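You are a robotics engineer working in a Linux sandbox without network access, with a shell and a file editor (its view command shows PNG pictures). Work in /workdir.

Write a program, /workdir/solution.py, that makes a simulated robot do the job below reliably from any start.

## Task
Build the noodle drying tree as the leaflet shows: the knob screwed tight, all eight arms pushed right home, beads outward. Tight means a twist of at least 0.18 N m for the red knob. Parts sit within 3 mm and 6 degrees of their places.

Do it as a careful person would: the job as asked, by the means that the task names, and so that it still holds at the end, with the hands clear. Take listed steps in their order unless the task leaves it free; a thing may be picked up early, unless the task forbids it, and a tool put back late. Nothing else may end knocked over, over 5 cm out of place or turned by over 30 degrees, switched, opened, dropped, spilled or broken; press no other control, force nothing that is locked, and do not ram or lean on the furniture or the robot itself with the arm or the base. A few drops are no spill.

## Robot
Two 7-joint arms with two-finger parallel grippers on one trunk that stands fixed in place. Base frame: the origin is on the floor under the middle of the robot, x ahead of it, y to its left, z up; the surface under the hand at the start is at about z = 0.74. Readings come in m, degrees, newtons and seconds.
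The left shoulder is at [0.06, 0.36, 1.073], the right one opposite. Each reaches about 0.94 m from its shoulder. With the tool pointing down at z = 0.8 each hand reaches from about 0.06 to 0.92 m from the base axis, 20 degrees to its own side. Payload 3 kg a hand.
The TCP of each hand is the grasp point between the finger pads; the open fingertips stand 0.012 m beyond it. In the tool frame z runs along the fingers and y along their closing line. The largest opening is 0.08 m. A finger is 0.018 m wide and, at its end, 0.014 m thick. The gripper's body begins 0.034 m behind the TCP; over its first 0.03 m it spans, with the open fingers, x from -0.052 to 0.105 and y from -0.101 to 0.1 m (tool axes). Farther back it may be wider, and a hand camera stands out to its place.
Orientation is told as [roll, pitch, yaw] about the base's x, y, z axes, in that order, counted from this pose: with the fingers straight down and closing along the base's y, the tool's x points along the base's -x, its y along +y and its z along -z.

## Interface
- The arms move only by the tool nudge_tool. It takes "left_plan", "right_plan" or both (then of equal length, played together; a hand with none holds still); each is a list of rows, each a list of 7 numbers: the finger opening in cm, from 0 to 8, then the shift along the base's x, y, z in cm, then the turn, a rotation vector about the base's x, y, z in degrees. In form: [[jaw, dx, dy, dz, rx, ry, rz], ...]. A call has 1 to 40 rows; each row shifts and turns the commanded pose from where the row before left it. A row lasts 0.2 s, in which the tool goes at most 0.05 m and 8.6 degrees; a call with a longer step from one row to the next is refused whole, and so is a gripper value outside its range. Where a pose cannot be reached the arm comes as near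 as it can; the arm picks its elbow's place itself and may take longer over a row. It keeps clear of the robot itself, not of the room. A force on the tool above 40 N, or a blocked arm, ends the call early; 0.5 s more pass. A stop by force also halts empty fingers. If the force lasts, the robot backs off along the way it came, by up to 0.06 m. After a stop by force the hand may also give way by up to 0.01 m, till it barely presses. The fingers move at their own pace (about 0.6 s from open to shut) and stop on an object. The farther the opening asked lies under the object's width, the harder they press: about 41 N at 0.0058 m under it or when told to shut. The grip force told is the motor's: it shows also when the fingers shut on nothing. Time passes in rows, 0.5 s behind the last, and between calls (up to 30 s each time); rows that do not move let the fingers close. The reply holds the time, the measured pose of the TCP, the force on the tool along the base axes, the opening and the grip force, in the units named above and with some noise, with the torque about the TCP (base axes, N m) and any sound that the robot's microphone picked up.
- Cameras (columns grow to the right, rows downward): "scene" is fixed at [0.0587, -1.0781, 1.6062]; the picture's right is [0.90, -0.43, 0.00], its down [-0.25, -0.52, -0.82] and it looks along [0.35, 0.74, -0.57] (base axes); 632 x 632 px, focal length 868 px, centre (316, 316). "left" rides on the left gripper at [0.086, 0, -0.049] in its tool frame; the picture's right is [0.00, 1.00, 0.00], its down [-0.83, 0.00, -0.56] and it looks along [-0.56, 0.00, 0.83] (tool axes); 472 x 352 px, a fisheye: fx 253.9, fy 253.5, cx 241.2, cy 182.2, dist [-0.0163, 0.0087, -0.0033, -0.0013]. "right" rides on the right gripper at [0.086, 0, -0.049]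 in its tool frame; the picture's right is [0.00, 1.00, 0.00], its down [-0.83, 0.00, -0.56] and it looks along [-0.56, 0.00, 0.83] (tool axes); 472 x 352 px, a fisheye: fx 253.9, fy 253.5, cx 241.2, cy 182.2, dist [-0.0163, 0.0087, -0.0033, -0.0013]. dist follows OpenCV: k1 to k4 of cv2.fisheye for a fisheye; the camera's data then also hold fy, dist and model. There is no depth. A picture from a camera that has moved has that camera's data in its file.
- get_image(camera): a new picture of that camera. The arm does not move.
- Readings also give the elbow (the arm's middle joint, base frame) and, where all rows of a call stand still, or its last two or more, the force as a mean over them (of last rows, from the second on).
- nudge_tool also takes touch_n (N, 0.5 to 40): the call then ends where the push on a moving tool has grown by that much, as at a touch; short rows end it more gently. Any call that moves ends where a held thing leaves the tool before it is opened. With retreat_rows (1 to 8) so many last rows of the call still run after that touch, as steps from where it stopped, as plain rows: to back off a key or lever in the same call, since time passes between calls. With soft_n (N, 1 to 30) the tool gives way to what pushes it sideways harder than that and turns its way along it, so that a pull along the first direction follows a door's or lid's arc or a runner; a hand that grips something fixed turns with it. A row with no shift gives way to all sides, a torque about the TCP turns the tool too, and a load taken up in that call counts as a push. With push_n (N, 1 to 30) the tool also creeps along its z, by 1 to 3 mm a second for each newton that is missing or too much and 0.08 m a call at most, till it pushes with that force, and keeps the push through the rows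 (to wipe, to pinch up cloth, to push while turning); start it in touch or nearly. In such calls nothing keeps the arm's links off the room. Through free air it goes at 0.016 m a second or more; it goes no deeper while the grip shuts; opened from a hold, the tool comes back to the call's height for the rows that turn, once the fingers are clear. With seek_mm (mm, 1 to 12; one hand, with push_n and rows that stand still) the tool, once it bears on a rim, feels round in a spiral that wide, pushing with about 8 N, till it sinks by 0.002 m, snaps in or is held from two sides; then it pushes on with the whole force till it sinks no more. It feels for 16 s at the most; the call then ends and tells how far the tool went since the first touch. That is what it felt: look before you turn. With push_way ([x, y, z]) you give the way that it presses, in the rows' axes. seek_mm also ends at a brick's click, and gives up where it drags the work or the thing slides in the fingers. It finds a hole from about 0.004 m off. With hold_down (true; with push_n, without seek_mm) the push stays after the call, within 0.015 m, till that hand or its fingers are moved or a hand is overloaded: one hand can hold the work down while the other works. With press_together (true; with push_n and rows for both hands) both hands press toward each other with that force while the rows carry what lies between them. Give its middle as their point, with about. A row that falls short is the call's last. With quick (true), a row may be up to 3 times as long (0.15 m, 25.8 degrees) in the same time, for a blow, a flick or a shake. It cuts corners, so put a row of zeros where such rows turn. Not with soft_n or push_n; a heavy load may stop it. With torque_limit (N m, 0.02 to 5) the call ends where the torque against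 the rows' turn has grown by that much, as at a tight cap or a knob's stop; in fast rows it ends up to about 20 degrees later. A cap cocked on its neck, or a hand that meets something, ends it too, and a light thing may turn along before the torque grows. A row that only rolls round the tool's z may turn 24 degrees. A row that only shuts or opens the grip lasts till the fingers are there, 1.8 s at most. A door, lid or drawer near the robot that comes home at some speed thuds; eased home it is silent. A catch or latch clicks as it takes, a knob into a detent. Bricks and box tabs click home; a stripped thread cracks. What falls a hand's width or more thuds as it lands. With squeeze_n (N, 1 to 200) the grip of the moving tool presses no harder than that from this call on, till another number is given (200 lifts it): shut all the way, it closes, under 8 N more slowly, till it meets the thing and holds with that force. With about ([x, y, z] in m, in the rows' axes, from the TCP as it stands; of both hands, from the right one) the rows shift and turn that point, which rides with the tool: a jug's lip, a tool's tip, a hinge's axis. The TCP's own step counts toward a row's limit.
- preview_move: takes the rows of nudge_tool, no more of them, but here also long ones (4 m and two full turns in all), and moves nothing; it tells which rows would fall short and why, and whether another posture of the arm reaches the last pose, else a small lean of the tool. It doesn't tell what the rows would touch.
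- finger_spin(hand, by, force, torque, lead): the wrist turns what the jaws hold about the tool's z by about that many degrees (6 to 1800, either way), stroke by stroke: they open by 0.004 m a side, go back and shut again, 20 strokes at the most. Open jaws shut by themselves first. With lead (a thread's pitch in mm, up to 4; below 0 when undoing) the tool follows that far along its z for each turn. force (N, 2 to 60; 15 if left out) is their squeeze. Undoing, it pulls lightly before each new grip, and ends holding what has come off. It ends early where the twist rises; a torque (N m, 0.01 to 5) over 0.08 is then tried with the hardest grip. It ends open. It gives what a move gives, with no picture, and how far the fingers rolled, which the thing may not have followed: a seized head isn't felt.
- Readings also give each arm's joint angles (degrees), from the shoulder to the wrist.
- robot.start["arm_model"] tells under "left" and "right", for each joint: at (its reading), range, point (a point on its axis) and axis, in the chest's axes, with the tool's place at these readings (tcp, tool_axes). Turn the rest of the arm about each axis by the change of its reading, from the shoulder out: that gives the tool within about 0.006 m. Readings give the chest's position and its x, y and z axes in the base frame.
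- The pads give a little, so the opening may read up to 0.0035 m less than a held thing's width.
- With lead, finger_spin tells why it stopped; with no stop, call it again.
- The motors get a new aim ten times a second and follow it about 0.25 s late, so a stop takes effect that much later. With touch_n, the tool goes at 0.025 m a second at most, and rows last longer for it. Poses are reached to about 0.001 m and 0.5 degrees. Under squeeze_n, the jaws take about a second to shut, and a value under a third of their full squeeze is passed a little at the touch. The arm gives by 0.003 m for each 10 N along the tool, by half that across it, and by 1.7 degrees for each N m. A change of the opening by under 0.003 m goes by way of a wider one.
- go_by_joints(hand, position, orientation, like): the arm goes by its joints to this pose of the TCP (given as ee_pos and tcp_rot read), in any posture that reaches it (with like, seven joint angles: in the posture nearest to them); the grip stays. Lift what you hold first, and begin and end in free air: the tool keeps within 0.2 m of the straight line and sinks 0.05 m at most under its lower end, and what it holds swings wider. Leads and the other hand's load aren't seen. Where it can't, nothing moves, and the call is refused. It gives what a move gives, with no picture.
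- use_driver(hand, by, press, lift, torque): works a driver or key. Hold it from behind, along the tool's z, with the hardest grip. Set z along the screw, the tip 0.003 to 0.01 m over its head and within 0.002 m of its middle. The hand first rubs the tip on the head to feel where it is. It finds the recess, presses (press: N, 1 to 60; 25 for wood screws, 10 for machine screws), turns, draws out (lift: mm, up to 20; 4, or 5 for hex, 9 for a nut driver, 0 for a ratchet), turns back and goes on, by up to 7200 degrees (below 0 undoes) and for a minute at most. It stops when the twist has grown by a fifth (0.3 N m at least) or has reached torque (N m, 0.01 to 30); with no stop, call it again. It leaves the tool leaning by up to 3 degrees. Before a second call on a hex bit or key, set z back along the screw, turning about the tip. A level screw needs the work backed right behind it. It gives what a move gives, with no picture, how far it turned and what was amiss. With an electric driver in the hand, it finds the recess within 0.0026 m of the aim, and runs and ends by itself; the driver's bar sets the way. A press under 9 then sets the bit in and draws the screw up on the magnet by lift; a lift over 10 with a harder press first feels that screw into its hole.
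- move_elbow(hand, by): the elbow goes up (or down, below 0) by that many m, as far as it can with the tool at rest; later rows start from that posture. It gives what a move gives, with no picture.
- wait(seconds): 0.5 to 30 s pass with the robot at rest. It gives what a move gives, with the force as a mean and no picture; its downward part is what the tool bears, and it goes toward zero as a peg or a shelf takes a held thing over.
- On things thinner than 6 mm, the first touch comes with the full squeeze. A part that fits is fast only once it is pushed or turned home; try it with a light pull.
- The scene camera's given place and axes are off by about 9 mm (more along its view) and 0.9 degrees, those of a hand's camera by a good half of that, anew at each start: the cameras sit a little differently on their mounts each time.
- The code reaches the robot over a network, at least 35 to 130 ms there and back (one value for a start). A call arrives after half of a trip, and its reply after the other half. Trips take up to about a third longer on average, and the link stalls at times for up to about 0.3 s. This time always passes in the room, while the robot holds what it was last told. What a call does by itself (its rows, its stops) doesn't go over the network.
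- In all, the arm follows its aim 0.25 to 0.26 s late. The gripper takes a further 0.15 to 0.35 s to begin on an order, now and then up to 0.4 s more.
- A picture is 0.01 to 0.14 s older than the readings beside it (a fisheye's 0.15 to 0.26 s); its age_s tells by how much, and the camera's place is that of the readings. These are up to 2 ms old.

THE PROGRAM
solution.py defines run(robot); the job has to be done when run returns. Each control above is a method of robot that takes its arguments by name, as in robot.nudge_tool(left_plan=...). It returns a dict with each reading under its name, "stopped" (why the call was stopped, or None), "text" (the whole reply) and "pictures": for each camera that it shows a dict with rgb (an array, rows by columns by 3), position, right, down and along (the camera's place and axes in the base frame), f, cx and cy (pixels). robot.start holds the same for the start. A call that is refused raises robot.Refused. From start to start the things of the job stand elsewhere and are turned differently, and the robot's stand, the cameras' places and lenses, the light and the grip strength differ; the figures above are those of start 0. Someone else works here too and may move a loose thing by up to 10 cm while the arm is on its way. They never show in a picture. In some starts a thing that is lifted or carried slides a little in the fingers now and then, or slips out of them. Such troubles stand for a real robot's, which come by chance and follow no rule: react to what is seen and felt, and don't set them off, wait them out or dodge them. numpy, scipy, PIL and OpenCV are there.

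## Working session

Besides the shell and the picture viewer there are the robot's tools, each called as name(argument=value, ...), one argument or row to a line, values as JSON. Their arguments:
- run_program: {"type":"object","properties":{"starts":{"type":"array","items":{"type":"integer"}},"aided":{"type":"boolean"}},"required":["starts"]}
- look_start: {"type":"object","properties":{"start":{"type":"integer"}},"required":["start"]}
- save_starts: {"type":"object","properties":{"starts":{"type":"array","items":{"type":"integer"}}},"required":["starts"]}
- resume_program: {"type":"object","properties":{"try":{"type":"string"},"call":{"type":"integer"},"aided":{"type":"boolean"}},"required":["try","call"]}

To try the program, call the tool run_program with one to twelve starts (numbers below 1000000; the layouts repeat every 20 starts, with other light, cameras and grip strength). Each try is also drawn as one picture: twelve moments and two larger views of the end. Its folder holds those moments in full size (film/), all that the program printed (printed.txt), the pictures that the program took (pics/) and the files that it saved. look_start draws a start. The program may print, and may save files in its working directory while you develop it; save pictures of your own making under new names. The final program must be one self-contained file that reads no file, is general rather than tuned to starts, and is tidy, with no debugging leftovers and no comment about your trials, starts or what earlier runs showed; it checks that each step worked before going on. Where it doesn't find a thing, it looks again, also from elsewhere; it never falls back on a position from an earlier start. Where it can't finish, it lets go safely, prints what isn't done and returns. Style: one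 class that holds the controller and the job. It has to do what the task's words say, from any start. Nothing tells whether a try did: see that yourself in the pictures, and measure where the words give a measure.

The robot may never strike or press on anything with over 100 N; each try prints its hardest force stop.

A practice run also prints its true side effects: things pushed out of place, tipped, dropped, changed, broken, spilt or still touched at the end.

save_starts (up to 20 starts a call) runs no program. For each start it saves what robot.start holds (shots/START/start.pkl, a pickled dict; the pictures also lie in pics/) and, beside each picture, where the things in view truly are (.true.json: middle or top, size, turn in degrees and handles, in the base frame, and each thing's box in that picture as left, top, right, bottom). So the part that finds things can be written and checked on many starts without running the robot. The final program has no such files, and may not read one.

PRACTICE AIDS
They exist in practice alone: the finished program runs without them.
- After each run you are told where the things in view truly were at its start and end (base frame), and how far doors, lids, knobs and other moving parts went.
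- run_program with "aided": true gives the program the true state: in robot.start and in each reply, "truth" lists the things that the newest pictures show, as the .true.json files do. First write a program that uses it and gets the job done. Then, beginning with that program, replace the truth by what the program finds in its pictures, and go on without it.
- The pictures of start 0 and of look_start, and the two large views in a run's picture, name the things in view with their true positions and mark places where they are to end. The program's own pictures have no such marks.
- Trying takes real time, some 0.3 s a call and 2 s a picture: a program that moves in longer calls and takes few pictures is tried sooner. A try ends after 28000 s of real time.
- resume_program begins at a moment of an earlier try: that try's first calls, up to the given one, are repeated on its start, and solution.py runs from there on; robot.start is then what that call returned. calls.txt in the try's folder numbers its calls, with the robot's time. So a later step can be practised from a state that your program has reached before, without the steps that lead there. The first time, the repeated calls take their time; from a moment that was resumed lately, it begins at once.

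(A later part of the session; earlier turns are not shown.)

```bash
cd /workdir && cat src/a_geom.py src/c_class.py
```

```text
"""Builds the noodle drying tree: post into the foot, hub, knob, then the eight arms.

Lengths are in metres and angles in degrees. A pose is a 4 x 4 matrix. Every part has its own
frame with z along its axis and the origin at the end that goes in first.
"""
import functools
import itertools
from collections import Counter
from types import SimpleNamespace

import cv2
import numpy as np
from scipy import ndimage
from scipy.optimize import linear_sum_assignment
from scipy.spatial.transform import Rotation

HANDS = ("left", "right")
OTHER = {"left": "right", "right": "left"}
UP = np.array([0.0, 0.0, 1.0])
inv = np.linalg.inv
norm = np.linalg.norm


# ---------------------------------------------------------------- poses

def unit(v):
    return v / np.maximum(norm(v, axis=-1, keepdims=True), 1e-12)


def move(*offset):
    pose = np.eye(4)
    pose[:3, 3] = np.ravel(offset)
    return pose


def turn(*vector):
    pose = np.eye(4)
    pose[:3, :3] = Rotation.from_rotvec(np.ravel(vector), degrees=True).as_matrix()
    return pose


def yawed(angle):
    return turn(0, 0, angle)


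def rotvec(poses):
    return Rotation.from_matrix(poses[..., :3, :3]).as_rotvec(degrees=True)


def apply(pose, points):
    return np.asarray(points) @ np.swapaxes(pose[..., :3, :3], -1, -2) + (
        pose[..., None, :3, 3] if pose.ndim > 2 else pose[:3, 3])


def heading(vector):
    return np.degrees(np.arctan2(vector[1], vector[0]))


def wrap(angle, period=360):
    return (angle + period / 2) % period - period / 2


def twist_between(start, end):
    """The part of the turn from start to end that goes about the vertical."""
    quat = Rotation.from_matrix(end[:3, :3] @ start[:3, :3].T).as_quat()
    return wrap(2 * np.degrees(np.arctan2(quat[2], quat[3])))


def rows_to(start, end, step, way_round=0):
    """Poses on the straight way to end and one more at rest; way_round adds whole turns about the vertical."""
    twist = twist_between(start, end)
    tilt = rotvec(yawed(-twist) @ end @ inv(start))
    twist += 360 * way_round
    offset = end[:3, 3] - start[:3, 3]
    count = int(np.ceil(max(norm(offset) / step, np.hypot(twist, norm(tilt)) / 7.5, 1e-3)))
    shares = np.minimum(np.arange(1, count + 2) / count, 1)[:, None]
    turns = Rotation.from_rotvec(shares * UP * twist, degrees=True) * Rotation.from_rotvec(shares * tilt, degrees=True)
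    poses = np.tile(np.eye(4), (count + 1, 1, 1))
    poses[:, :3, :3] = turns.as_matrix() @ start[:3, :3]
    poses[:, :3, 3] = start[:3, 3] + shares * offset
    return poses


def evened(poses):
    """The rows after the first pose, with overlong ones split and no more than one at rest in a row."""
    rows, resting = [], True
    for start, end in zip(poses, poses[1:]):
        still = np.allclose(start, end, atol=1e-6)
        if norm((end - start)[:3, 3]) > 0.048:
            rows.extend(rows_to(start, end, 0.045)[:-1])
        elif not (still and resting):
            rows.append(end)
        resting = still
    return np.array(rows or poses[-1:])


def with_midpoints(series):
    """Rows of values with the mean of each two neighbours put between them."""
    doubled = np.repeat(series, 2, axis=1)
    return (doubled[:, 1:] + doubled[:, :-1]) / 2


DOWN = turn(0, 180, 0)
LYING = turn(0, 90, 0)


# ---------------------------------------------------------------- the robot's arms and hands

EASY_POSTURE = np.array([0.0, 15, 0, 120, 0, 50, 0])
CAMERA_MOUNT = move(0.086, 0, -0.049) @ turn(0, -34.17, 0) @ yawed(90)
PALM_BOXES = np.array([
    [[-0.030, -0.103, -0.105], [0.030, 0.103, -0.034]],
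    [[-0.052, -0.040, -0.085], [0.000, 0.040, -0.043]],
    [[0.000, -0.022, -0.095], [0.112, 0.022, -0.049]],
    [[-0.045, -0.045, -0.200], [0.045, 0.045, -0.100]],
])


def finger_boxes(opening):
    half = opening / 2
    one = np.array([[[-0.009, half, -0.020], [0.009, half + 0.014, 0.012]],
                    [[-0.011, half, -0.036], [0.011, half + 0.026, -0.020]]])
    return np.concatenate([one, np.sort(one * [1, -1, 1], axis=1)])


def arm_from_model(model, chest):
    tool = move(model["tcp"])
    tool[:3, :3] = Rotation.from_matrix(np.array(model["tool_axes"]).T).as_matrix()
    axes = unit(np.array(model["axis"]) @ chest[:3, :3].T)
    low, high = np.array(model["range"]).T
    return SimpleNamespace(at=np.array(model["at"]), low=low, high=high, axes=axes,
                           points=apply(chest, model["point"]), tool=chest @ tool,
                           cross=np.cross(np.eye(3), axes[:, None]))


def forward(arm, joints):
    """Tool poses and the joints' points and axes for a batch of joint angles."""
    angles = np.radians(joints - arm.at)[..., None, None]
    turns = np.eye(3) + np.sin(angles) * arm.cross + (1 - np.cos(angles)) * (arm.cross @ arm.cross)
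    steps = np.tile(np.eye(4), (len(joints), 7, 1, 1))
    steps[..., :3, :3] = turns
    steps[..., :3, 3] = arm.points - np.einsum("njab,jb->nja", turns, arm.points)
    for j in range(1, 7):
        steps[:, j] = steps[:, j - 1] @ steps[:, j]
    points = np.einsum("njab,jb->nja", steps[..., :3, :3], arm.points) + steps[..., :3, 3]
    return steps[:, 6] @ arm.tool, points, np.einsum("njab,jb->nja", steps[..., :3, :3], arm.axes)


def inverse(arm, goals, joints, rounds, relax=0.0, free_roll=False):
    """Damped least squares from the given joints; returns the joints and what is still missing."""
    low, high = arm.low.copy(), arm.high.copy()
    if free_roll:
        low[6], high[6] = -np.inf, np.inf
    for round_no in range(rounds + 1):
        tools, points, axes = forward(arm, joints)
        change = goals[:, :3, :3] @ np.swapaxes(tools[:, :3, :3], 1, 2)
        error = np.c_[goals[:, :3, 3] - tools[:, :3, 3], 0.2 * np.radians(rotvec(change))]
        miss = norm(error, axis=1)
        if round_no == rounds:
            break
        error *= np.minimum(1, 0.1 / np.maximum(miss, 1e-9))[:, None]
        jacobian = np.concatenate([np.cross(axes, tools[:, None, :3, 3] - points), 0.2 * axes], 2)
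        pull = np.radians(EASY_POSTURE - joints) * [0.3, 0, 1, 0, 0.3, 0, 0] * relax * (round_no < rounds - 4)
        error -= np.einsum("nja,nj->na", jacobian, pull)
        gram = np.swapaxes(jacobian, 1, 2) @ jacobian + 2e-4 * np.eye(6)
        step = pull + (jacobian @ np.linalg.solve(gram, error[..., None]))[..., 0]
        joints = np.clip(joints + np.degrees(np.clip(step, -0.5, 0.5)), low, high)
    if free_roll:
        middle = (arm.low[6] + arm.high[6]) / 2
        joints[:, 6] = middle + wrap(joints[:, 6] - middle)
    return joints, miss


def posture_for(arm, goals):
    """The relaxed, elbow-up joint angles for each goal, and by how much they miss it."""
    offset = goals[:, :3, 3] - arm.points[0]
    bearing = np.degrees(np.arctan2(offset[:, 1], offset[:, 0]))
    seed = np.tile(EASY_POSTURE, (len(goals), 1))
    zero = forward(arm, EASY_POSTURE[None])[0][0, :3, 3] - arm.points[0]
    seed[:, 0] = wrap(bearing - heading(zero)) * arm.axes[0, 2]
    tools, _, axes = forward(arm, seed)
    change = Rotation.from_matrix(goals[:, :3, :3] @ np.swapaxes(tools[:, :3, :3], 1, 2)).as_quat()
    seed[:, 6] = 2 * np.degrees(np.arctan2((change[:, :3] * axes[:, 6]).sum(1), change[:, 3]))
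    return inverse(arm, goals, seed, 22, relax=0.4, free_roll=True)


def strain(arm, joints, miss):
    """Cost of postures: out of reach, near a joint's end, nearly stretched, or with the wrist about to flip."""
    room = np.minimum(joints - arm.low, arm.high - joints)
    tight = np.maximum(0, 1 - room / [20, 15, 20, 8, 20, 15, 20])
    stretched = np.maximum(0, (70 - joints[:, 3]) / 28)
    flipping = np.where(joints[:, 5] > 0, 8 * np.maximum(0, 1 - joints[:, 5] / 35) ** 2, 40)
    return 6 * (tight ** 2).sum(1) + 3 * stretched ** 3 + flipping + 4000 * np.maximum(0, miss - 0.0015)


def link_balls(arm, joints):
    """Balls (centres, radii) that cover the wrist and the forearm, which bulges to one side."""
    tools, points, axes = forward(arm, joints)
    wrist, side = points[:, 5], -axes[:, 5]
    back = axes[:, 4] * np.sign(((points[:, 3] - wrist) * axes[:, 4]).sum(1))[:, None]
    centres = [tools[:, :3, 3] - length * tools[:, :3, 2] for length in (0.21, 0.245)]
    centres += [wrist + length * back + out * side
                for length, out in ((0, 0), (0, 0.075), (0.07, 0.07), (0.14, 0.045), (0.22, 0.01), (0.3, 0))]
    return np.stack(centres, 1), np.array([0.055, 0.055, 0.06, 0.06, 0.06, 0.06, 0.065, 0.065])


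def parking_of(arm, table):
    """Where an idle hand waits: its pose, the arm's posture there, and generous balls round the arm."""
    shoulder = arm.points[0]
    pose = move(shoulder[0] + 0.3, shoulder[1] + 0.14 * np.sign(shoulder[1]), table + 0.4) @ DOWN
    joints = posture_for(arm, pose[None])[0]
    centres, radii = link_balls(arm, joints)
    palm = apply(pose, [[0, -0.06, -0.05], [0, 0.06, -0.05], [0.07, 0, -0.07], [0, 0, -0.13]])
    upper_arm = np.linspace(shoulder, forward(arm, joints)[1][0, 3], 5)
    return SimpleNamespace(pose=pose, joints=joints[0], balls=np.r_[
        np.c_[centres[0], radii + 0.025], np.c_[palm, np.full(4, 0.085)], np.c_[upper_arm, np.full(5, 0.11)]])


def box_gaps(tools, boxes, balls):
    """Distance from each ball to the nearest of the boxes, for each tool pose."""
    local = ((balls[:, :3] - tools[:, None, :3, 3]) @ tools[:, :3, :3]).astype(np.float32)
    nearest = np.full(local.shape[:2], np.inf, np.float32)
    for low, high in boxes.astype(np.float32):
        outside = np.maximum(np.abs(local - (low + high) / 2) - (high - low) / 2, 0)
        nearest = np.minimum(nearest, np.einsum("nmk,nmk->nm", outside, outside))
    return np.sqrt(nearest) - balls[:, 3]


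def ball_gaps(centres, radii, balls):
    """Distance from each ball to the nearest of a moving set of balls, for each place of the set."""
    squares = ((centres ** 2).sum(2)[..., None] + (balls[:, :3] ** 2).sum(1) - 2 * centres @ balls[:, :3].T)
    return (np.sqrt(np.maximum(squares, 0)) - radii[:, None]).min(1) - balls[:, 3]


def lowest(tools, boxes):
    middle, half = boxes.mean(1), (boxes[:, 1] - boxes[:, 0]) / 2
    return (tools[:, 2, 3, None] + tools[:, 2, :3] @ middle.T - np.abs(tools[:, 2, :3]) @ half.T).min(1)


def squeeze(gap, wanted):
    """Cost of a gap that is smaller than wanted; steep once the things would touch."""
    short = np.maximum(0, 1 - gap / wanted)
    return 4 * short ** 2 + np.where(gap <= 0, 30 - 2000 * gap, 0)


# ---------------------------------------------------------------- ways to hold the parts

OPENING = {"post": 0.05, "hub": 0.06, "knob": 0.056, "arm": 0.022}
HELD_WIDTH = {"post": 0.0236, "hub": 0.033, "knob": 0.031, "arm": 0.009}
FINGER_ROOM = {"post": 0.03, "hub": 0.0085, "knob": 0.03, "arm": 0.013}
HUB_GRIP, KNOB_GRIP = 0.036, 0.019
ARM_ROLLS = np.array([0, 12, -12, 25, -25, 40, -40, 55, -55, 70, -70])
PADS = move(0, 0, 0.004)
ENTRY = {"post": SOCKET_TOP - SOCKET_FLOOR, "hub": POST_LENGTH - POST_SHOULDER, "knob": THREAD_TRAVEL + 0.002,
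         "arm": HUB_RADIUS - HOLE_BOTTOM}
# How far a part is expected to sit off its grip: mm along and degrees about the tool's axes.
PLAY = {"post": (2, 0.5, 2, 0.3, 3, 0.3), "hub": (0.5, 0.3, 2, 0.2, 1, 5), "knob": (0.1, 0.1, 3, 0.1, 0.1, 0.1),
        "arm": (3, 0.5, 4, 0.5, 0.5, 0.5)}
# How to aim a part, in turn, until it goes on: mm along its x and y, degrees about its y and z. An arm's x points
# down; it is aimed a little high and tip down, since the tree leans away under the push and its hole rises.
SIDESTEPS = [(2, 0, 0, 0), (-2, 0, 0, 0), (0, 2, 0, 0), (0, -2, 0, 0)]
SQUARE_AIMS = [(0, 0, 0, 0), (0, 0, 0, 3), (0, 0, 0, -3), *SIDESTEPS, (0, 0, 0, 6), (0, 0, 0, -6)]
AIMS = {"post": SQUARE_AIMS, "hub": SQUARE_AIMS, "knob": [(0, 0, 0, 0), *SIDESTEPS],
        "arm": [(-0.8, 0, -0.7, 0), (-3.5, 0, -2.5, 0), (2.5, 0, -0.7, 0), (-0.8, 4, -0.7, 0), (-0.8, -4, -0.7, 0),
                (-6, 2, 1, 0), (-6, -2, 1, 0), (-9.5, 0, 3, 0)]}
STANDOFF = 0.014
SHALLOW = 0.007
PROUD = 0.0013
TIGHT = 0.26
BLOCKED = 28
FELL_SHORT = "fell short"
PATIENCE = 24


def side_grip(station, pitch, roll=0, flipped=False):
    """The tool's pose in the frame of a lying post or arm; the camera faces the part's first end unless flipped."""
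    return (move(0, 0, station) @ yawed(roll) @ inv(LYING) @ turn(0, pitch, 0) @ yawed(180 * flipped)
            @ DOWN @ inv(PADS))


def top_grip(height, yaw, lean):
    return move(0, 0, height) @ yawed(yaw) @ turn(0, lean, 0) @ DOWN @ inv(PADS)


# Each entry is (dislike, grip).
GRIPS = {
    "post": [(abs(pitch - 22) / 15 + abs(station - 0.11) * 20 + 3 * flipped, side_grip(station, pitch, 0, flipped))
             for station in (0.11, 0.14) for pitch in (22, 12, 0, -12) for flipped in (False, True)],
    "hub": [(abs(lean) / 8, top_grip(HUB_GRIP, yaw, lean)) for yaw in range(0, 360, 15)
            for lean in (0, 10, -10, 20, -20)],
    "knob": [(abs(lean) / 4, top_grip(KNOB_GRIP, yaw, lean)) for yaw in range(0, 360, 15)
             for lean in (0, 12, -12, 24, -24, 55, -55, 70, -70, 90, -90)],
    "arm": [(dislike, side_grip(station, pitch, 0, flipped)) for dislike, station, pitch, flipped in (
        (0, 0.08, 20, False), (0.3, 0.08, 30, False), (0.8, 0.08, 42, False), (0.4, 0.07, 13, False),
        (4, 0.08, 12, True), (4, 0.08, 0, True), (4, 0.088, -14, True), (4.5, 0.09, -24, True),
        (10, 0.103, 20, False), (10, 0.052, 13, False))],
}


class TreeBuilder:
    """Drives the robot through the job. A RuntimeError marks a step that has to be tried again."""

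    def __init__(self, robot):
        self.robot = robot
        self.state = dict(robot.start)
        chest = move(self.state["chest position"])
        chest[:3, :3] = np.array(self.state["chest axes"]).T
        self.arms = {hand: arm_from_model(self.state["arm_model"][hand], chest) for hand in HANDS}
        self.aim = {hand: self.tool(hand) for hand in HANDS}
        self.opening = {hand: min(0.08, self.state[hand + "_grip_width"]) for hand in HANDS}
        self.mount = {hand: CAMERA_MOUNT for hand in HANDS}
        self.balance = {hand: np.ones(3, np.float32) for hand in HANDS}
        self.load = {hand: None for hand in HANDS}
        self.table = 0.74
        self.parking = {hand: parking_of(self.arms[hand], self.table) for hand in HANDS}
        self.scenery = np.empty((0, 4))
        self.snags = []
        self.loose = {kind: [] for kind in OPENING}
        self.foot = None
        self.post = None
        self.fitted = []
        self.tight = False
        self.filled = set()
        self.proud = {}
        self.calibrated = False
        self.doubtful = False
        self.tried = Counter()

    # ------------------------------------------------------------ readings and plain moves

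    def note(self, reply):
        self.state.update(reply)
        return reply

    def tool(self, hand):
        pose = move(self.state[hand + "_ee_pos"])
        pose[:3, :3] = Rotation.from_euler("xyz", self.state[hand + "_tcp_rot"], degrees=True).as_matrix()
< truncated lines 338-522 >
...lay(hand, route) if route else FELL_SHORT
            if not stopped and (afresh or not self.wound_up(hand)):
                return self.raise_elbow(hand)
            if stopped not in (None, FELL_SHORT):
                raise RuntimeError(f"the {hand} arm was held up on its way: {stopped}")
        raise RuntimeError(f"no free way for the {hand} arm")

    def wound_up(self, hand):
        return abs(self.joints(hand)[2]) > 75

    def blocked(self, hand, tool, opening):
        """Whether the arm, going on from its present posture, cannot take this pose close by or meets a part.
        The scenery is mapped too large for so fine a test; the last stretch is felt."""
        solved = inverse(self.arms[hand], tool[None], self.joints(hand)[None], 6)
        return self.effort(hand, tool[None], opening, self.obstacles(without=["scenery"]), solved)[0][0] > BLOCKED

    def raise_elbow(self, hand):
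        """Brings an elbow that has drifted sideways back up."""
        arm = self.arms[hand]
        relaxed = posture_for(arm, self.aim[hand][None])[0]
        wanted, present = forward(arm, np.array([relaxed[0], self.joints(hand)]))[1][:, 3, 2]
        if wanted > present + 0.02:
            self.note(self.robot.move_elbow(hand=hand, by=float(wanted - present)))

    def unwind(self, hand):
        """Takes the hand high up, and from there by its joints into its parking posture."""
        parking, high = self.parking[hand], self.aim[hand].copy()
        if high[2, 3] < parking.pose[2, 3] - 0.02:
            high[:3, 3] += (parking.pose - high)[:3, 3] * [0.3, 0.3, 1]
            route = self.find_route(hand, high)
            if not route or self.play(hand, route):
                roomy = self.arms[hand].points[0] + [0.5, 0, 0] - self.aim[hand][:3, 3]
                self.shift(hand, 0.04 * (UP + unit(roomy * [1, 1, 0])), 0.005, touch_n=3)
                if self.aim[hand][2, 3] < parking.pose[2, 3] - 0.05:
                    raise RuntimeError(f"the {hand} arm does not get up")
        self.note(self.robot.go_by_joints(hand=hand, position=parking.pose[:3, 3].tolist(),
                                          orientation=[0.0, 0.0, 0.0], like=parking.joints.tolist()))
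        self.aim[hand] = parking.pose

    def park(self, hand):
        """Takes the hand up and aside, and unwinds the arm there."""
        if norm((self.aim[hand] - self.parking[hand].pose)[:3, 3]) > 0.02:
            self.travel(hand, self.parking[hand].pose, making_room=False)
            if abs(self.joints(hand) - self.parking[hand].joints).max() > 25:
                self.unwind(hand)

    # ------------------------------------------------------------ seeing

    def picture(self, hand):
        """A white-balanced picture from the hand's camera, taken once the hand stands still."""
        for _ in range(4):
            before = self.tool(hand)
            self.note(self.robot.wait(seconds=0.5))
            if norm(self.tool(hand)[:3, 3] - before[:3, 3]) < 0.0004:
                break
        self.check_load(hand)
        shot = self.robot.get_image(camera=hand)["pictures"][hand]
        lens = SimpleNamespace(focal=np.array([shot["f"], shot["fy"]]), centre=np.array([shot["cx"], shot["cy"]]),
                               dist=np.array(shot["dist"]))
        rgb = np.asarray(shot["rgb"], np.float32)
        table = (rgb[..., 2] > 1.2 * rgb[..., 0]) & (rgb[..., 2] > 1.08 * rgb[..., 1]) & (rgb.sum(2) > 100)
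        if table.mean() > 0.08:
            self.balance[hand] = (TABLE_COLOUR / np.median(rgb[table], 0)).astype(np.float32)
        rgb = rgb * self.balance[hand]
        clear = clear_pixels(lens, rgb.shape[:2], self.mount[hand], self.state[hand + "_grip_width"])
        return SimpleNamespace(hand=hand, tool=self.tool(hand), lens=lens, rgb=rgb, tints=tints(rgb), clear=clear,
                               well_clear=cv2.erode(clear, np.ones((19, 19))))

    def camera(self, view):
        return view.tool @ self.mount[view.hand]

    def free_hands(self):
        return [hand for hand in HANDS if not self.load[hand]]

    def look(self, target, distance, pitch=25, roll=0, aside=0, earlier=(), hands=None, variety=0):
        """Takes a picture of the target with the hand and heading that are easiest and differ from earlier views."""
        sight = distance * (turn(8, aside, 0) @ move(UP))[:3, 3]
        stances = [(0, pitch, roll, 1), (1.5, pitch - 15, roll / 2, 1), (3, 0, 0, 1), (4, -15, 0, 1),
                   (9, 0, 0, 1.4), (12, 0, 0, 1.9)]
        options = []
        for hand in hands or self.free_hands():
            tools = np.array([move(target) @ yawed(yaw) @ turn(lean_x, lean_y, 0) @ DOWN
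                              @ move(-apply(self.mount[hand], farther * sight))
                              for _, lean_y, lean_x, farther in stances for yaw in range(0, 360, 15)])
            cost = self.worst_effort(hand, tools, [0 * UP, -0.015 * UP], 0.08, self.obstacles())
            cost += np.repeat([stance[0] for stance in stances], 24)
            cost += norm(rotvec(tools @ inv(self.aim[hand])), axis=1) / 150
            cost += 2 * norm(tools[:, :3, 3] - self.aim[hand][:3, 3], axis=1)
            for view in earlier:
                cost += 5 * np.exp(-norm((tools @ self.mount[hand] - self.camera(view))[:, :3, 3], axis=1) / 0.05)
                cost += variety * np.exp(-norm(rotvec(tools @ inv(view.tool)), axis=1) / 60)
            options.append((cost.min(), hand, tools[cost.argmin()]))
        _, hand, tool = min(options, key=lambda option: option[0])
        if not self.load[hand]:
            self.opening[hand] = 0.08
        self.travel(hand, tool)
        return self.picture(hand)

    def survey(self, round_no=0):
        """Pictures of the whole table from high up; later rounds look from other places."""
        views = []
        for hand in self.free_hands():
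            side = np.sign(self.arms[hand].points[0, 1])
            self.opening[hand] = 0.08
            stations = [[(0.42, 0.33, 20, 0), (0.64, 0.22, 10, 0)],
                        [(0.4, 0.12, 25, -20), (0.6, 0.45, 12, 0), (0.6, -0.05, 8, -25)]][round_no % 2]
            for x, y, pitch, yaw in stations:
                self.travel(hand, move(x, side * y, self.table + 0.37) @ yawed(side * yaw) @ turn(0, pitch, 0) @ DOWN)
                views.append(self.picture(hand))
        return views

    def candidates(self, kind, views):
        xs, ys = np.arange(0.1, 1.2, 0.003), np.arange(-0.8, 0.8, 0.003)
        maps = seen_from_above(views, [self.camera(view) for view in views], xs, ys, self.table + 0.02)
        if kind != "foot":
            maps["white"] *= np.hypot(*np.meshgrid(xs - self.foot[0, 3], ys - self.foot[1, 3])) > 0.1
        maps["on table"] = ndimage.binary_dilation(table_area(maps["table"]), iterations=5)
        return match_pattern(kind, maps, xs, ys, self.table)

    def map_scenery(self, views):
        self.scenery = standing_things(views, [self.camera(view) for view in views], self.table)
        self.prune_scenery()

    def prune_scenery(self):
        """Leaves as scenery only the standing things that are not parts of the tree."""
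        parts = np.concatenate([self.tree_balls(()), *(bulk(kind, pose) for kind, poses in self.loose.items()
                                                       for pose in poses)])
        gaps = (norm(self.scenery[:, None, :2] - parts[:, :2], axis=2) - parts[:, 3]).min(1, initial=1)
        self.scenery = self.scenery[gaps > 0.03]

    def refine(self, kind, pose, views, spread, reaches=(10, 5, 2.5, 2), shape=None):
        """Fits a standing or lying part; spread is (sideways mm, height mm, tilt and heading degrees)."""
        sideways, height, tilt, yaw = spread
        middle = move(middle_of(kind, pose))

        def placed(values):
            return middle @ nudged(values) @ inv(middle) @ pose

        fit = fit_outline(shape or SHAPES[kind], views, lambda values, view: inv(self.camera(view)) @ placed(values),
                          [sideways, sideways, height, tilt, tilt, yaw], reaches)
        fit.pose = placed(fit.values)
        return fit

    def square_up(self, kind, pose, views):
        """Turns a round part about its axis until its square hole fits the pictures."""
        fits = [self.refine(kind, pose @ yawed(yaw), views, (0.3, 0.1, 0.1, 15), (4, 3, 2)) for yaw in range(0, 90, 15)]
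        square = 2 if kind == "foot" else 1
        return max(fits, key=lambda fit: fit.support + np.nan_to_num(fit.shares[square])).pose

    def levelled(self, kind, pose):
        """The part's usual resting pose at this place, or None if it does not rest that way."""
        resting, middle = PATTERNS[kind][0], middle_of(kind, pose)
        level = yawed(twist_between(resting, pose)) @ resting
        level[:3, 3] += np.r_[middle[:2], self.table] - middle_of(kind, level) * [1, 1, 0]
        return level if norm(middle_of(kind, level) - middle) < 0.004 and level[:3, 2] @ pose[:3, 2] > 0.995 else None

    def confirm(self, kind, pose, views):
        """The exact pose of a part that seems to lie at pose, or None if the close views do not show it there."""
        pose = self.refine(kind, pose, views, (8, 8, 3, 4), (14, 8, 4), SHAPES[kind][:1 + (kind == "arm")]).pose
        level = self.levelled(kind, pose)
        pose, play = (pose, 3) if level is None else (level, 0.1)
        if kind in ("foot", "hub"):
            pose = self.square_up(kind, pose, views)
        fit = self.refine(kind, pose, views, (3, play, play, 10), (4, 2.5, 2))
        if kind == "knob" and (level is None or fit.support < 0.8):
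            middle = move(apply(fit.pose, 0.017 * UP))
            starts = [middle @ yawed(yaw) @ turn(0, tilt, 0) @ move(0, 0, -0.017)
                      for yaw in range(0, 360, 30) for tilt in (90, 130, 175)]
            toppled = max((self.refine(kind, start, views, (4, 3, 1, 15), (10, 6, 4, 2.5, 2)) for start in starts),
                          key=lambda fit: fit.support)
            fit = toppled if toppled.support > fit.support + 0.05 else fit
        return fit.pose if fit.support > 0.5 and not (kind == "arm" and fit.shares[1] < 0.25) else None

    def inspect(self, kind, target, found):
        """Looks closely at a place from two sides, and adds the parts that are confirmed there to found."""
        distance = 0.17 if kind in ("hub", "knob") else 0.22
        close = [self.look(target, distance)]
        close.append(self.look(target, distance, 5, earlier=close, hands=[close[0].hand]))
        for score, pose in self.candidates(kind, close[:1])[:10]:
            if score > 0.3 and norm(middle_of(kind, pose) - target) < 0.13:
                pose = self.confirm(kind, pose, close)
                if pose is not None and all(norm(middle_of(kind, pose) - middle_of(kind, other)) > 0.009
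                                            for other in found):
                    found.append(pose)

    def pick_out(self, kind, count, views):
        """Takes close looks at the likeliest places in the views until count parts are confirmed."""
        found, looked, tall = [], [], self.scenery[self.scenery[:, 2] > self.table + 0.07]
        places = [middle_of(kind, pose) for _, pose in self.candidates(kind, views)]
        places = [place for place in places if norm(tall[:, :2] - place[:2], axis=1).min(initial=1) > 0.03][:count + 4]
        for target in places:
            if len(found) >= count or any(norm(target - place) < 0.07 for place in looked):
                continue
            if kind == "arm":
                target = np.mean([place for place in places if norm(place - target) < 0.125], 0)
            looked.append(target)
            self.attempt(self.inspect, kind, target, found)
        return found

    def search(self, kind, count=1):
        """Looks over the table afresh, from ever other places, until count parts of this kind are found."""
        found = []
        for round_no in range(3):
            views = self.survey(round_no)
            found = max(found, self.pick_out(kind, count, views), key=len)
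            if len(found) >= count or (found and round_no):
                return found
        raise RuntimeError(f"no {kind} is to be seen on the table")

    def locate(self, kind, count=1):
        if not self.loose[kind]:
            self.loose[kind] = self.search(kind, count)
            self.prune_scenery()
        return self.loose[kind]

    def calibrate(self, foot):
        """Finds how the hands' cameras really sit, and the foot's exact pose, from many views of the foot."""
        views = []
        for hand in HANDS[::-1]:
            own = []
            for distance, pitch, roll, aside in ((0.33, 20, 0, 30), (0.2, 35, 0, 0), (0.21, 20, 28, -12),
                                                 (0.2, -5, 0, 0), (0.21, 20, -28, 12), (0.33, 20, 0, -30)):
                own.append(self.look(foot[:3, 3] + 0.03 * UP, distance, pitch, roll, aside, own, [hand], variety=3))
            views += own
        for shape, size, reaches in ((SHAPES["foot"][:1], 1, (25, 14, 7, 4)), (SHAPES["foot"], 0.5, (4, 2.5, 2, 2))):
            def mounted(values, hand):
                return self.mount[hand] @ nudged(values[6:] if hand == "left" else values)

            def standing(values):
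                return move(values[12:15] / 1000) @ foot @ yawed(values[15])

            fit = fit_outline(shape, views,
                              lambda values, view: inv(view.tool @ mounted(values, view.hand)) @ standing(values),
                              size * np.array([8, 8, 8, 1, 1, 1] * 2 + [15, 15, 10, 5]), reaches)
            self.mount = {hand: mounted(fit.values, hand) for hand in HANDS}
            foot = standing(fit.values)
            if size == 1:
                foot = self.square_up("foot", foot, views[1::3])
        if fit.support < 0.6:
            raise RuntimeError("the views of the foot do not agree")
        self.table = foot[2, 3]
        self.place_foot(foot)
        return views

    def place_foot(self, foot):
        self.foot, self.post = foot, foot @ move(0, 0, SOCKET_FLOOR)

    def take_stock(self):
        """Finds the foot, calibrates the cameras on it, and finds all other parts."""
        self.foot, views = None, []
        for round_no in range(3):
            views += self.survey(round_no)
            feet = self.candidates("foot", views)
            if feet and feet[0][0] > 0.6:
                break
        if not feet:
            raise RuntimeError("the foot is not to be seen")
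        self.foot = feet[0][1]
        for kind in self.loose:
            self.loose[kind] = [pose for _, pose in self.candidates(kind, views)[:8 if kind == "arm" else 1]]
        self.map_scenery(views)
        views += self.calibrate(self.foot)
        for kind in ("knob", "hub", "arm", "post"):
            self.loose[kind] = self.pick_out(kind, 8 if kind == "arm" else 1, views)
        self.map_scenery(views)
        self.calibrated = self.doubtful = True
```

```bash
cd /workdir && sed -n 72,290p src/c_class.py
```

```text
        self.parking = {hand: parking_of(self.arms[hand], self.table) for hand in HANDS}
        self.scenery = np.empty((0, 4))
        self.snags = []
        self.loose = {kind: [] for kind in OPENING}
        self.foot = None
        self.post = None
        self.fitted = []
        self.tight = False
        self.filled = set()
        self.proud = {}
        self.calibrated = False
        self.doubtful = False
        self.tried = Counter()

    # ------------------------------------------------------------ readings and plain moves

    def note(self, reply):
        self.state.update(reply)
        return reply

    def tool(self, hand):
        pose = move(self.state[hand + "_ee_pos"])
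        pose[:3, :3] = Rotation.from_euler("xyz", self.state[hand + "_tcp_rot"], degrees=True).as_matrix()
        return pose @ DOWN

    def joints(self, hand):
        return np.array(self.state[hand + "_joint angles"], float)

    def plan_of(self, hand, poses):
        """The poses as the rows that the robot takes."""
        poses = np.array([self.aim[hand], *poses])
        turns = rotvec(poses[1:, :3, :3] @ np.swapaxes(poses[:-1, :3, :3], 1, 2))
        rows = np.c_[np.full(len(turns), 100 * self.opening[hand]), 100 * np.diff(poses[:, :3, 3], axis=0), turns]
        return {hand + "_plan": rows.tolist()}

    def play(self, hand, poses, **options):
        """Sends the tool through the poses, one a row; returns why it stopped early, if it did."""
        for first in range(0, len(poses), 40):
            part = poses[first:first + 40]
            reply = self.note(self.robot.nudge_tool(**self.plan_of(hand, part), **options))
            stopped, tool = reply["stopped"], self.tool(hand)
            astray = norm((tool - part[-1])[:3, 3]) > 0.008 and "soft_n" not in options
            if not stopped and (astray or "out of reach" in reply["text"]):
                stopped = FELL_SHORT
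            self.aim[hand] = tool if stopped or "soft_n" in options else part[-1]
            self.check_load(hand)
            if stopped:
                return stopped
        return None

    def line(self, hand, goal, step=0.02, **options):
        return self.play(hand, rows_to(self.aim[hand], goal, step), **options)

    def shift(self, hand, offset, step=0.015, **options):
        return self.line(hand, move(offset) @ self.aim[hand], step, **options)

    def settle(self, hand, goal):
        """Goes to a pose close by and takes out what error the readings still show."""
        if self.line(hand, goal, 0.005, touch_n=6):
            return
        for _ in range(3):
            tool = self.tool(hand)
            offset, twist = goal[:3, 3] - tool[:3, 3], rotvec(goal @ inv(tool))
            if norm(offset) > 0.012 or norm(twist) > 3:
                raise RuntimeError("the arm does not get to where it is sent")
            if norm(offset) < 0.0009 and norm(twist) < 0.5:
                break
            self.aim[hand] = move(-0.7 * offset) @ goal @ turn(-0.7 * twist @ goal[:3, :3])
            self.line(hand, goal)

    def set_opening(self, hand, opening):
        self.opening[hand] = opening
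        self.play(hand, [self.aim[hand]] * 4)

    def check_load(self, hand):
        load = self.load[hand]
        if load and self.state[hand + "_grip_width"] < 0.4 * HELD_WIDTH[load.kind]:
            self.load[hand], self.loose[load.kind] = None, []
            raise RuntimeError(f"the {load.kind} slipped out of the fingers")

    # ------------------------------------------------------------ choosing poses and routes

    def hub(self):
        return self.post @ SEATS["hub"]

    def tree_balls(self, holes):
        balls = [np.empty((0, 4))] if self.foot is None else [bulk("foot", self.foot)]
        balls += [bulk(kind, self.post @ SEATS[kind]) for kind in self.fitted]
        return np.concatenate(balls + [bulk("arm", self.hub() @ hole_pose(k)) for k in holes])

    def obstacles(self, holes=None, without=()):
        """Balls round all that the hand must keep clear of, leaving out the scenery or given kinds of loose part."""
        balls = [self.tree_balls(self.filled if holes is None else holes)]
        balls += [self.scenery, *self.snags] * ("scenery" not in without)
        balls += [bulk(kind, pose) for kind, poses in self.loose.items() if kind not in without for pose in poses]
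        for arm in self.arms.values():
            balls.append(np.c_[arm.points[0] - np.outer([0, 0.1, 0.2, 0.3], UP), [0.135, 0.085, 0.085, 0.1]])
        return np.concatenate(balls)

    def crowding(self, tools, links, opening, balls, load=None, berth=0):
        """Cost of hand, wrist and load coming near the balls; berth asks for a wider gap than the least."""
        spots = np.concatenate([tools[:, :3, 3], links[0].reshape(-1, 3)])
        outside = np.maximum(spots.min(0) - balls[:, :3], balls[:, :3] - spots.max(0))
        balls = balls[outside.max(1) < 0.155 + np.max(berth) + balls[:, 3]]
        if not len(balls):
            return np.zeros(len(tools))
        cost = (squeeze(box_gaps(tools, PALM_BOXES, balls).min(1), 0.016 + berth)
                + squeeze(box_gaps(tools, finger_boxes(opening), balls).min(1), 0.006 + berth)
                + squeeze(ball_gaps(*links, balls).min(1), 0.035 + berth / 2))
        if load:
            held = bulk(load.kind, load.pose)
            cost += squeeze(ball_gaps(apply(tools, held[:, :3]), held[:, 3], balls).min(1), 0.008 + berth)
        return cost

    def effort(self, hand, tools, opening, balls, solved=None, load=None, berth=0):
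        """Cost of each tool pose for reach, joint limits and clearance, and the wrist's balls there."""
        arm = self.arms[hand]
        joints, miss = solved or posture_for(arm, tools)
        centres, radii = link_balls(arm, joints)
        headroom = np.minimum(lowest(tools, PALM_BOXES), (centres[..., 2] - radii).min(1)) - self.table
        tips = lowest(tools, finger_boxes(opening)) + SHALLOW - self.table
        cost = strain(arm, joints, miss) + squeeze(headroom, 0.035) + squeeze(tips, 0.002)
        hopeful = cost < 100
        if hopeful.any():
            balls = np.r_[balls, self.parking[OTHER[hand]].balls]
            berth = np.broadcast_to(berth, len(tools))[hopeful]
            cost[hopeful] += self.crowding(tools[hopeful], (centres[hopeful], radii), opening, balls, load, berth)
        return cost, (centres, radii)

    def worst_effort(self, hand, tools, offsets, opening, balls):
        """The largest cost of each tool pose when it is also shifted by each of the offsets."""
        stacked = np.concatenate([move(offset) @ tools for offset in offsets])
        return self.effort(hand, stacked, opening, balls)[0].reshape(len(offsets), -1).max(0)

    def route_costs(self, hand, routes):
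        """Follows each route as the arm will and rates its worst spots; away from its ends it needs a wide berth."""
        length = max(map(len, routes))
        poses = np.array([np.concatenate([route, route[[-1] * (length - len(route))]]) for route in routes])
        joints, track = np.tile(self.joints(hand), (len(routes), 1)), []
        for row in range(length):
            joints, miss = inverse(self.arms[hand], poses[:, row], joints, 2)
            track.append(np.c_[joints, miss])
        real = np.arange(2 * length - 1) < np.array([2 * len(route) - 1 for route in routes])[:, None]
        poses, track, load = with_midpoints(poses), with_midpoints(np.stack(track, 1))[real], self.load[hand]
        from_start, from_goal = (norm((poses - end)[..., :3, 3], axis=-1) for end in (self.aim[hand], poses[0, -1]))
        berth = np.clip(0.3 * np.minimum(from_start, from_goal) - 0.01, 0, 0.045)[real]
        tools, opening = poses[real], HELD_WIDTH[load.kind] if load else self.opening[hand]
        cost = self.effort(hand, tools, opening, self.obstacles(), (track[:, :7], track[:, 7]), load, berth)[0]
        bottom = lowest(tools, finger_boxes(opening))
        if load:
            held = bulk(load.kind, load.pose)
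            bottom = np.minimum(bottom, (apply(tools, held[:, :3])[..., 2] - held[:, 3]).min(1))
        costs = np.zeros(real.shape)
        costs[real] = cost + squeeze(bottom - self.table - 0.02, 0.02)
        unavoidable = costs[:, 0].min() * np.clip(1.5 - from_start / 0.06, 0, 1)
        costs = np.maximum(0, costs - unavoidable)
        return costs.max(1), 0.5 * costs.max(1) + 0.075 * costs.sum(1) + 0.0075 * real.sum(1)

    def routes(self, hand, goal, effort):
        """Rows that lead to the goal: straight, by way of a greater height, or also sloping and round about."""
        start, shoulder = self.aim[hand], self.arms[hand].points[0]

        def exits(pose, height):
            ways = [UP]
            if effort > 1:
                ways += [UP + 0.6 * unit((shoulder - pose[:3, 3]) * [1, 1, 0])]
                ways += [-pose[:3, 2]] * int(0.35 < -pose[2, 2] < 0.99)
            rise = max(0, height - pose[2, 3])
            return [move(way * rise / way[2]) @ pose for way in (ways if rise > 0.01 else ways[:1])]

        found = []
        for height in self.table + np.array([0.13, 0.21, 0.29, 0.35, 0.42] if effort else [0.0]):
            for first, last, way_round in itertools.product(exits(start, height), exits(goal, height), (0, 1, -1)):
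                if abs(twist_between(first, last) + 360 * way_round) > 320:
                    continue
                across = rows_to(first, last, 0.04, way_round)
                bows = [np.zeros(3)] + [shoulder + [0.42, 0, 0] - across[len(across) // 2, :3, 3]] * (effort > 2)
                for bow in bows:
                    bowed = across.copy()
                    bowed[:-1, :2, 3] += 0.5 * np.outer(np.sin(np.linspace(0, np.pi, len(across))[1:]), bow[:2])
                    found.append(evened([start, *rows_to(start, first, 0.03), *bowed, *rows_to(last, goal, 0.03)]))
        return found

    def find_route(self, hand, goal):
        """The best route to the goal that is free and that the robot says it can follow, or None."""
        options = []
        for effort, good_enough in enumerate((0.5, 2, 8, BLOCKED)):
            routes = self.routes(hand, goal, effort)
            options = sorted([*options, *zip(*self.route_costs(hand, routes), routes)], key=lambda option: option[1])
            for _ in range(3):
                if not options or options[0][0] > good_enough:
                    break
                route = options.pop(0)[2]
                thinned = route[::-1][::len(route) // 40 + 1][::-1]
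                if hand + " hand would fall short" not in self.robot.preview_move(**self.plan_of(hand, thinned)):
                    return [*route, goal]
        return None

    def travel(self, hand, goal, making_room=True):
        """Takes the hand to the goal through free air, setting out afresh if the arm gets wound up."""
        if making_room:
            self.park(OTHER[hand])
        for afresh in (False, True):
            if afresh or self.wound_up(hand):
                self.unwind(hand)
            self.raise_elbow(hand)
            route = self.find_route(hand, goal)
            stopped = self.play(hand, route) if route else FELL_SHORT
            if not stopped and (afresh or not self.wound_up(hand)):
                return self.raise_elbow(hand)
            if stopped not in (None, FELL_SHORT):
                raise RuntimeError(f"the {hand} arm was held up on its way: {stopped}")
        raise RuntimeError(f"no free way for the {hand} arm")

    def wound_up(self, hand):
        return abs(self.joints(hand)[2]) > 75

    def blocked(self, hand, tool, opening):
        """Whether the arm, going on from its present posture, cannot take this pose close by or meets a part.
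```

```bash
cd /workdir && sed -n 1,270p src/d_job.py
```

```text
    # ------------------------------------------------------------ checking the tree and the load

    def see_foot(self, views):
        fit = self.refine("foot", self.foot, views, (1, 0.1, 0.05, 1), (8, 4, 2))
        if fit.support > 0.45 and not self.fitted:
            self.place_foot(fit.pose)
        return fit.support > 0.45

    def see_fitted(self, kind, views):
        """Fits the post, or the hub on it, with the lean that the socket allows; tells whether it is there."""
        fit = fit_outline(FITTED_SHAPES[kind], views,
                          lambda values, view: inv(self.camera(view)) @ self.post @ nudged(values) @ SEATS[kind],
                          (0.2, 0.2, 0.15, 1, 1, 3 if kind == "post" else 0.01), (22, 12, 6, 3, 2))
        post = self.post @ nudged(fit.values)
        if fit.support < 0.4 or post[2, 2] < np.cos(np.radians(4)):
            return False
        if kind == "hub":
            turned, weight = sum((bore_offset(view, inv(self.camera(view)) @ post @ SEATS["hub"], hole)
                                  for view in views for hole in range(8) if hole not in self.filled), np.zeros(2))
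            post = post @ yawed(turned / (weight + 0.003))
        self.post = post
        return True

    def see_knob(self, views):
        """How far the knob stands above its seat, or None if it is not on the post."""
        seat = self.post @ SEATS["knob"]
        fit = self.refine("knob", seat @ move(0, 0, THREAD_TRAVEL / 2), views, (0.7, 4, 2, 1))
        return (inv(seat) @ fit.pose)[2, 3] if fit.support > 0.5 else None

    def see_arm(self, hole, views):
        """The pose of the arm in this hole, or None if there is none."""
        fits = []
        for out, droop, play in ((0, 1.8, 0.03), (0.008, 2.7, 1), (0.016, 5, 2)):
            start = self.hub() @ hole_pose(hole) @ move(0, 0, out) @ turn(0, droop, 0)
            fit = fit_outline(FITTED_SHAPES["arm"], views,
                              lambda values, view: inv(self.camera(view)) @ start @ nudged(values),
                              (2 * play, 0.5, 5, 3, play, 0.1), (14, 7, 3, 2))
            rod, bead = fit.shares
            fits.append((rod + np.nan_to_num(bead) - 10 * out, rod, start @ nudged(fit.values)))
        _, share, pose = max(fits, key=lambda fit: fit[0])
        return pose if share > 0.45 else None

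    def tree_views(self):
        target, views = apply(self.hub(), HOLE_HEIGHT * UP), []
        for distance, pitch in [(0.21, -8), (0.21, -8)] + [(0.25, 20), (0.24, 5)] * bool(self.filled):
            views.append(self.look(target, distance, pitch, earlier=views, hands=views and [views[0].hand], variety=3))
        return views

    def follow_foot(self):
        """Finds a foot that was moved, keeping above whatever stands in it; returns new views of the tree."""
        def move_to(foot):
            change = foot @ yawed(90 * round(twist_between(foot, self.foot) / 90)) @ inv(self.foot)
            self.foot, self.post = change @ self.foot, change @ self.post

        for round_no in range(2):
            for _, place in self.candidates("foot", self.survey(round_no))[:1]:
                move_to(move((place - self.foot)[:3, 3]) @ self.foot)
                views = self.tree_views()
                foot = self.confirm("foot", self.foot, views)
                if foot is not None:
                    move_to(foot)
                    return views
        raise RuntimeError("the foot is not to be seen")

    def review(self):
        """Looks at the tree and notes which parts really are on it, and which arms are not right home."""
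        views = self.tree_views()
        if not (self.see_foot(views) or self.see_fitted("hub", views)):
            views = self.follow_foot()
        self.fitted = (["post", "hub"] if self.see_fitted("hub", views) else
                       ["post"] if self.see_fitted("post", views) else [])
        height = self.see_knob(views) if "hub" in self.fitted else None
        self.fitted += ["knob"] * (height is not None)
        self.tight = self.tight and height is not None and height < 0.003
        arms = {hole: self.see_arm(hole, views) for hole in range(8) if self.tight}
        self.filled = {hole for hole, pose in arms.items() if pose is not None}
        out = {hole: (inv(self.hub() @ hole_pose(hole)) @ arms[hole])[2, 3] for hole in self.filled}
        self.proud = {hole: arms[hole] for hole in out if out[hole] > PROUD * (2 if self.tried[hole] > 1 else 1)}
        self.doubtful = False

    def measure_load(self, view):
        """Finds how the part really sits between the fingers, where it may have slid or swung."""
        load = self.load[view.hand]

        def slid(values):
            return PADS @ nudged(values) @ inv(PADS)

        def fit_from(start, reaches):
            fit = fit_outline(HELD_SHAPES[load.kind], [view],
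                              lambda values, _: inv(self.mount[view.hand]) @ slid(values) @ start,
                              PLAY[load.kind], reaches)
            fit.pose = slid(fit.values) @ start
            return fit

        best = fit_from(load.pose, (8, 4, 2.5, 2))
        if best.support < 0.5:
            starts = itertools.product((-9, 0, 9), (-4, 0, 4), (-24, -12, 0, 12, 24))
            fits = [fit_from(slid([x, 0, z, 0, swing, 0]) @ load.pose, (16, 8, 4, 2)) for x, z, swing in starts]
            other = max(fits, key=lambda fit: fit.support)
            best = other if other.support > max(0.55, best.support + 0.1) else best
        if best.support < 0.3:
            raise RuntimeError(f"the {load.kind} does not sit in the fingers as it should")
        load.pose = best.pose

    # ------------------------------------------------------------ picking up and putting on

    def grasp(self, hand, kind, pose, grip, approach):
        """Comes the last bit along the approach, stays just clear of what the part lies on, and shuts the fingers.
        Where that fails, the fingers' places count as snags, so that the next grip is another one."""
        tool = pose @ grip
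        floor = max(self.table + 0.001, (tool @ PADS)[2, 3] - FINGER_ROOM[kind])
        tool[2, 3] += max(0, floor - lowest(tool[None], finger_boxes(OPENING[kind]))[0])
        self.settle(hand, move(0.028 * approach) @ tool)
        touched = self.shift(hand, -0.028 * approach, 0.004, touch_n=3)
        if touched or self.state[hand + "_contact_force"] @ approach > 1.8:
            self.shift(hand, 0.0012 * approach)
        if (self.tool(hand) - pose @ grip)[:3, 3] @ approach < SHALLOW:
            self.set_opening(hand, 0)
            if abs(self.state[hand + "_grip_width"] - HELD_WIDTH[kind]) < 0.003:
                offset = (inv(self.tool(hand)) @ pose @ grip)[:3, 3] * [1, 0, 1]
                self.load[hand] = SimpleNamespace(kind=kind, pose=move(offset) @ inv(grip), home=pose, returns=0)
                self.snags = []
                return
        self.snags.append(np.c_[apply(tool, finger_boxes(OPENING[kind])[::2].mean(1)), [0.005, 0.005]])
        self.release(hand, kind, approach)
        raise RuntimeError(f"the fingers did not close on the {kind}")

    def release(self, hand, kind, away):
        self.load[hand] = None
        self.set_opening(hand, OPENING[kind])
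        self.shift(hand, 0.05 * away, 0.01)

    def fetch(self, hand, kind, number, grip, roll=0):
        """Picks up a loose part, after a last look that it still lies where it was seen."""
        pose = self.loose[kind][number] @ yawed(roll)
        self.opening[hand] = OPENING[kind]
        self.travel(hand, move(0.06 * UP) @ pose @ grip)
        fit = self.refine(kind, pose, [self.picture(hand)], (2, 0.2, 0.1, 2), (8, 4, 2.5, 2))
        others, self.loose[kind] = self.loose[kind][:number] + self.loose[kind][number + 1:], []
        if fit.support < 0.45:
            raise RuntimeError(f"the {kind} no longer lies where it was")
        if self.blocked(hand, fit.pose @ grip, OPENING[kind]):
            raise RuntimeError(f"there is no room to pick up the {kind} this way")
        self.grasp(hand, kind, fit.pose, grip, UP)
        self.loose[kind] = others
        self.shift(hand, 0.04 * UP, 0.008)

    def put_back(self, hand):
        """Lays the load down where it came from or, if the hand does not get there, turned or nearer to the foot.
        A load that already sits in the tree is only let go."""
        load = self.load[hand]
        if load.home is None:
            return self.release(hand, load.kind, -self.aim[hand][:3, 2])
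        middle = middle_of(load.kind, load.home)
        inward = (self.foot[:3, 3] - middle) * [1, 1, 0]
        tools = np.array([move(middle + share * inward) @ yawed(yaw) @ move(-middle) @ load.home @ inv(load.pose)
                          for share in (0, 0.2, 0.4) for yaw in range(0, 360, 30)])
        cost = self.effort(hand, tools, OPENING[load.kind], self.obstacles(), load=load)[0]
        cost[1:] += BLOCKED / 2
        load.returns += 1
        self.travel(hand, move(0.05 * UP) @ tools[np.argsort(cost)[load.returns // 3]])
        self.shift(hand, -0.058 * UP, 0.003, touch_n=3)
        self.loose[load.kind] = []
        return self.release(hand, load.kind, UP)

    def faces_seat(self, hand):
        """Whether the hand's camera has the seat in view while the load goes on."""
        load = self.load[hand]
        return load.pose[0, 2] < 0 if load.kind == "arm" else load.pose[2, 2] < -0.8

    def sight_tree(self, view):
        """Finds the tree's lean in a picture that also shows the load."""
        load, known = self.load[view.hand], self.post
        view = masked(view, self.camera(view), bulk(load.kind, view.tool @ load.pose))
        if not self.see_fitted(self.fitted[:2][-1], [view]):
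            raise RuntimeError("the tree is not where it was")
        if load.kind != "arm":
            self.post = known

    def take_aim(self, hand):
        """Measures the load and the tree, as far as they show; a knob that is held from the side goes on by feel."""
        in_view = self.faces_seat(hand)
        if in_view or self.load[hand].kind != "knob":
            view = self.picture(hand)
            self.measure_load(view)
            if in_view:
                self.sight_tree(view)

    def line_up(self, hand, seat, heights):
        """Brings the load before its seat on the tree, aiming it by looks from these heights above that place."""
        load = self.load[hand]
        if load.kind == "arm" and not self.faces_seat(hand):
            self.sight_tree(self.look(apply(self.hub(), HOLE_HEIGHT * UP), 0.22, 5, aside=28, hands=[hand]))
        before = seat @ move(0, 0, ENTRY[load.kind] + STANDOFF)

        def place(height):
            return move(height * UP) @ self.post @ before @ inv(load.pose)

        self.travel(hand, place(heights[0]))
        for lower in (*heights[1:], 0):
            self.take_aim(hand)
            if self.blocked(hand, self.post @ seat @ inv(load.pose), HELD_WIDTH[load.kind]):
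                raise RuntimeError(f"there is no room to put the {load.kind} on this way")
            if self.line(hand, place(lower), 0.005, touch_n=5):
                self.shift(hand, heights[0] * UP)
                raise RuntimeError(f"the {load.kind} touched something before its seat")

    def shortfall(self, hand, seat):
        return (inv(self.post @ seat) @ self.tool(hand) @ self.load[hand].pose)[2, 3]

    def push_in(self, hand, seat, beyond, force, seated):
        """Pushes the load along its axis till it bears; where it is not seated then, it tries a little aside."""
        load, target = self.load[hand], self.post @ seat
        gap, axis = ENTRY[load.kind] + STANDOFF / 2, target[:3, 2]
        for x, y, pitch, twist in AIMS[load.kind]:
            self.settle(hand, target @ nudged([x, y, 1000 * gap, 0, pitch, twist]) @ inv(load.pose))
            bears = self.shift(hand, -(self.shortfall(hand, seat) + beyond) * axis, 0.0013, touch_n=force)
            if bears and seated():
                return
            self.shift(hand, (gap - self.shortfall(hand, seat)) * axis, 0.003)
            if not bears:
                break
        self.shift(hand, STANDOFF * axis)
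        raise RuntimeError(f"the {load.kind} does not go onto its seat")

    def ease_in(self, hand, seat, force):
        """Keeps a steady push on the load and gives way sideways, till it goes no deeper; returns the shortfall."""
        way, short = -(self.post @ seat)[:3, 2], self.shortfall(hand, seat)
        for _ in range(5):
            self.play(hand, [self.aim[hand]] * 12, push_n=force, push_way=way.tolist(), soft_n=1)
            before, short = short, self.shortfall(hand, seat)
            if before - short < 0.0007 or short < -0.006:
                break
        return short

    def feel_socket(self, hand):
        """Tells by a light push to the side whether walls are round the post's lower end."""
        self.shift(hand, 0.002 * UP)
        start = self.tool(hand)
        walled = self.shift(hand, 0.006 * start[:3, 1], 0.0004, touch_n=2)
        self.line(hand, start)
        if not walled:
            self.shift(hand, (ENTRY["post"] + STANDOFF) * UP)
            raise RuntimeError("the foot's socket is not where it was")
        return True

    def weigh(self, hand):
        return -self.note(self.robot.wait(seconds=1.5))[hand + "_mean force"][2]

    def feel_thread(self, hand, own_weight):
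        """Tells by a light pull whether the knob has caught the thread, for then the post comes along."""
        self.shift(hand, 0.0045 * UP, 0.002)
        caught = self.weigh(hand) > own_weight + 0.8
        self.shift(hand, -0.006 * UP, 0.001, touch_n=4)
        return caught

    def choose_grip(self, kind, pose):
        """The hand, grip and seat with which the part is easiest both to pick up and to put on."""
        dislikes, grips = (np.array(column) for column in zip(*GRIPS[kind]))
        balls, options = self.obstacles(without=[kind]), []
        for hand in HANDS:
            pick = self.worst_effort(hand, pose @ grips, [0 * UP, 0.06 * UP], OPENING[kind], balls)
            pick += dislikes + 40 * abs((pose @ grips)[:, 2, 1])
            for quarter in range(4):
                seat = SEATS[kind] @ yawed(90 * quarter)
                tools = self.post @ seat @ grips
                rise = ENTRY[kind] + STANDOFF + 0.03
                cost = pick + self.worst_effort(hand, tools, [0 * UP, rise * UP], OPENING[kind], balls)
                cost += norm(rotvec(tools @ inv(pose @ grips)), axis=1) / 120 + 2 * self.tried[kind, hand, quarter]
```

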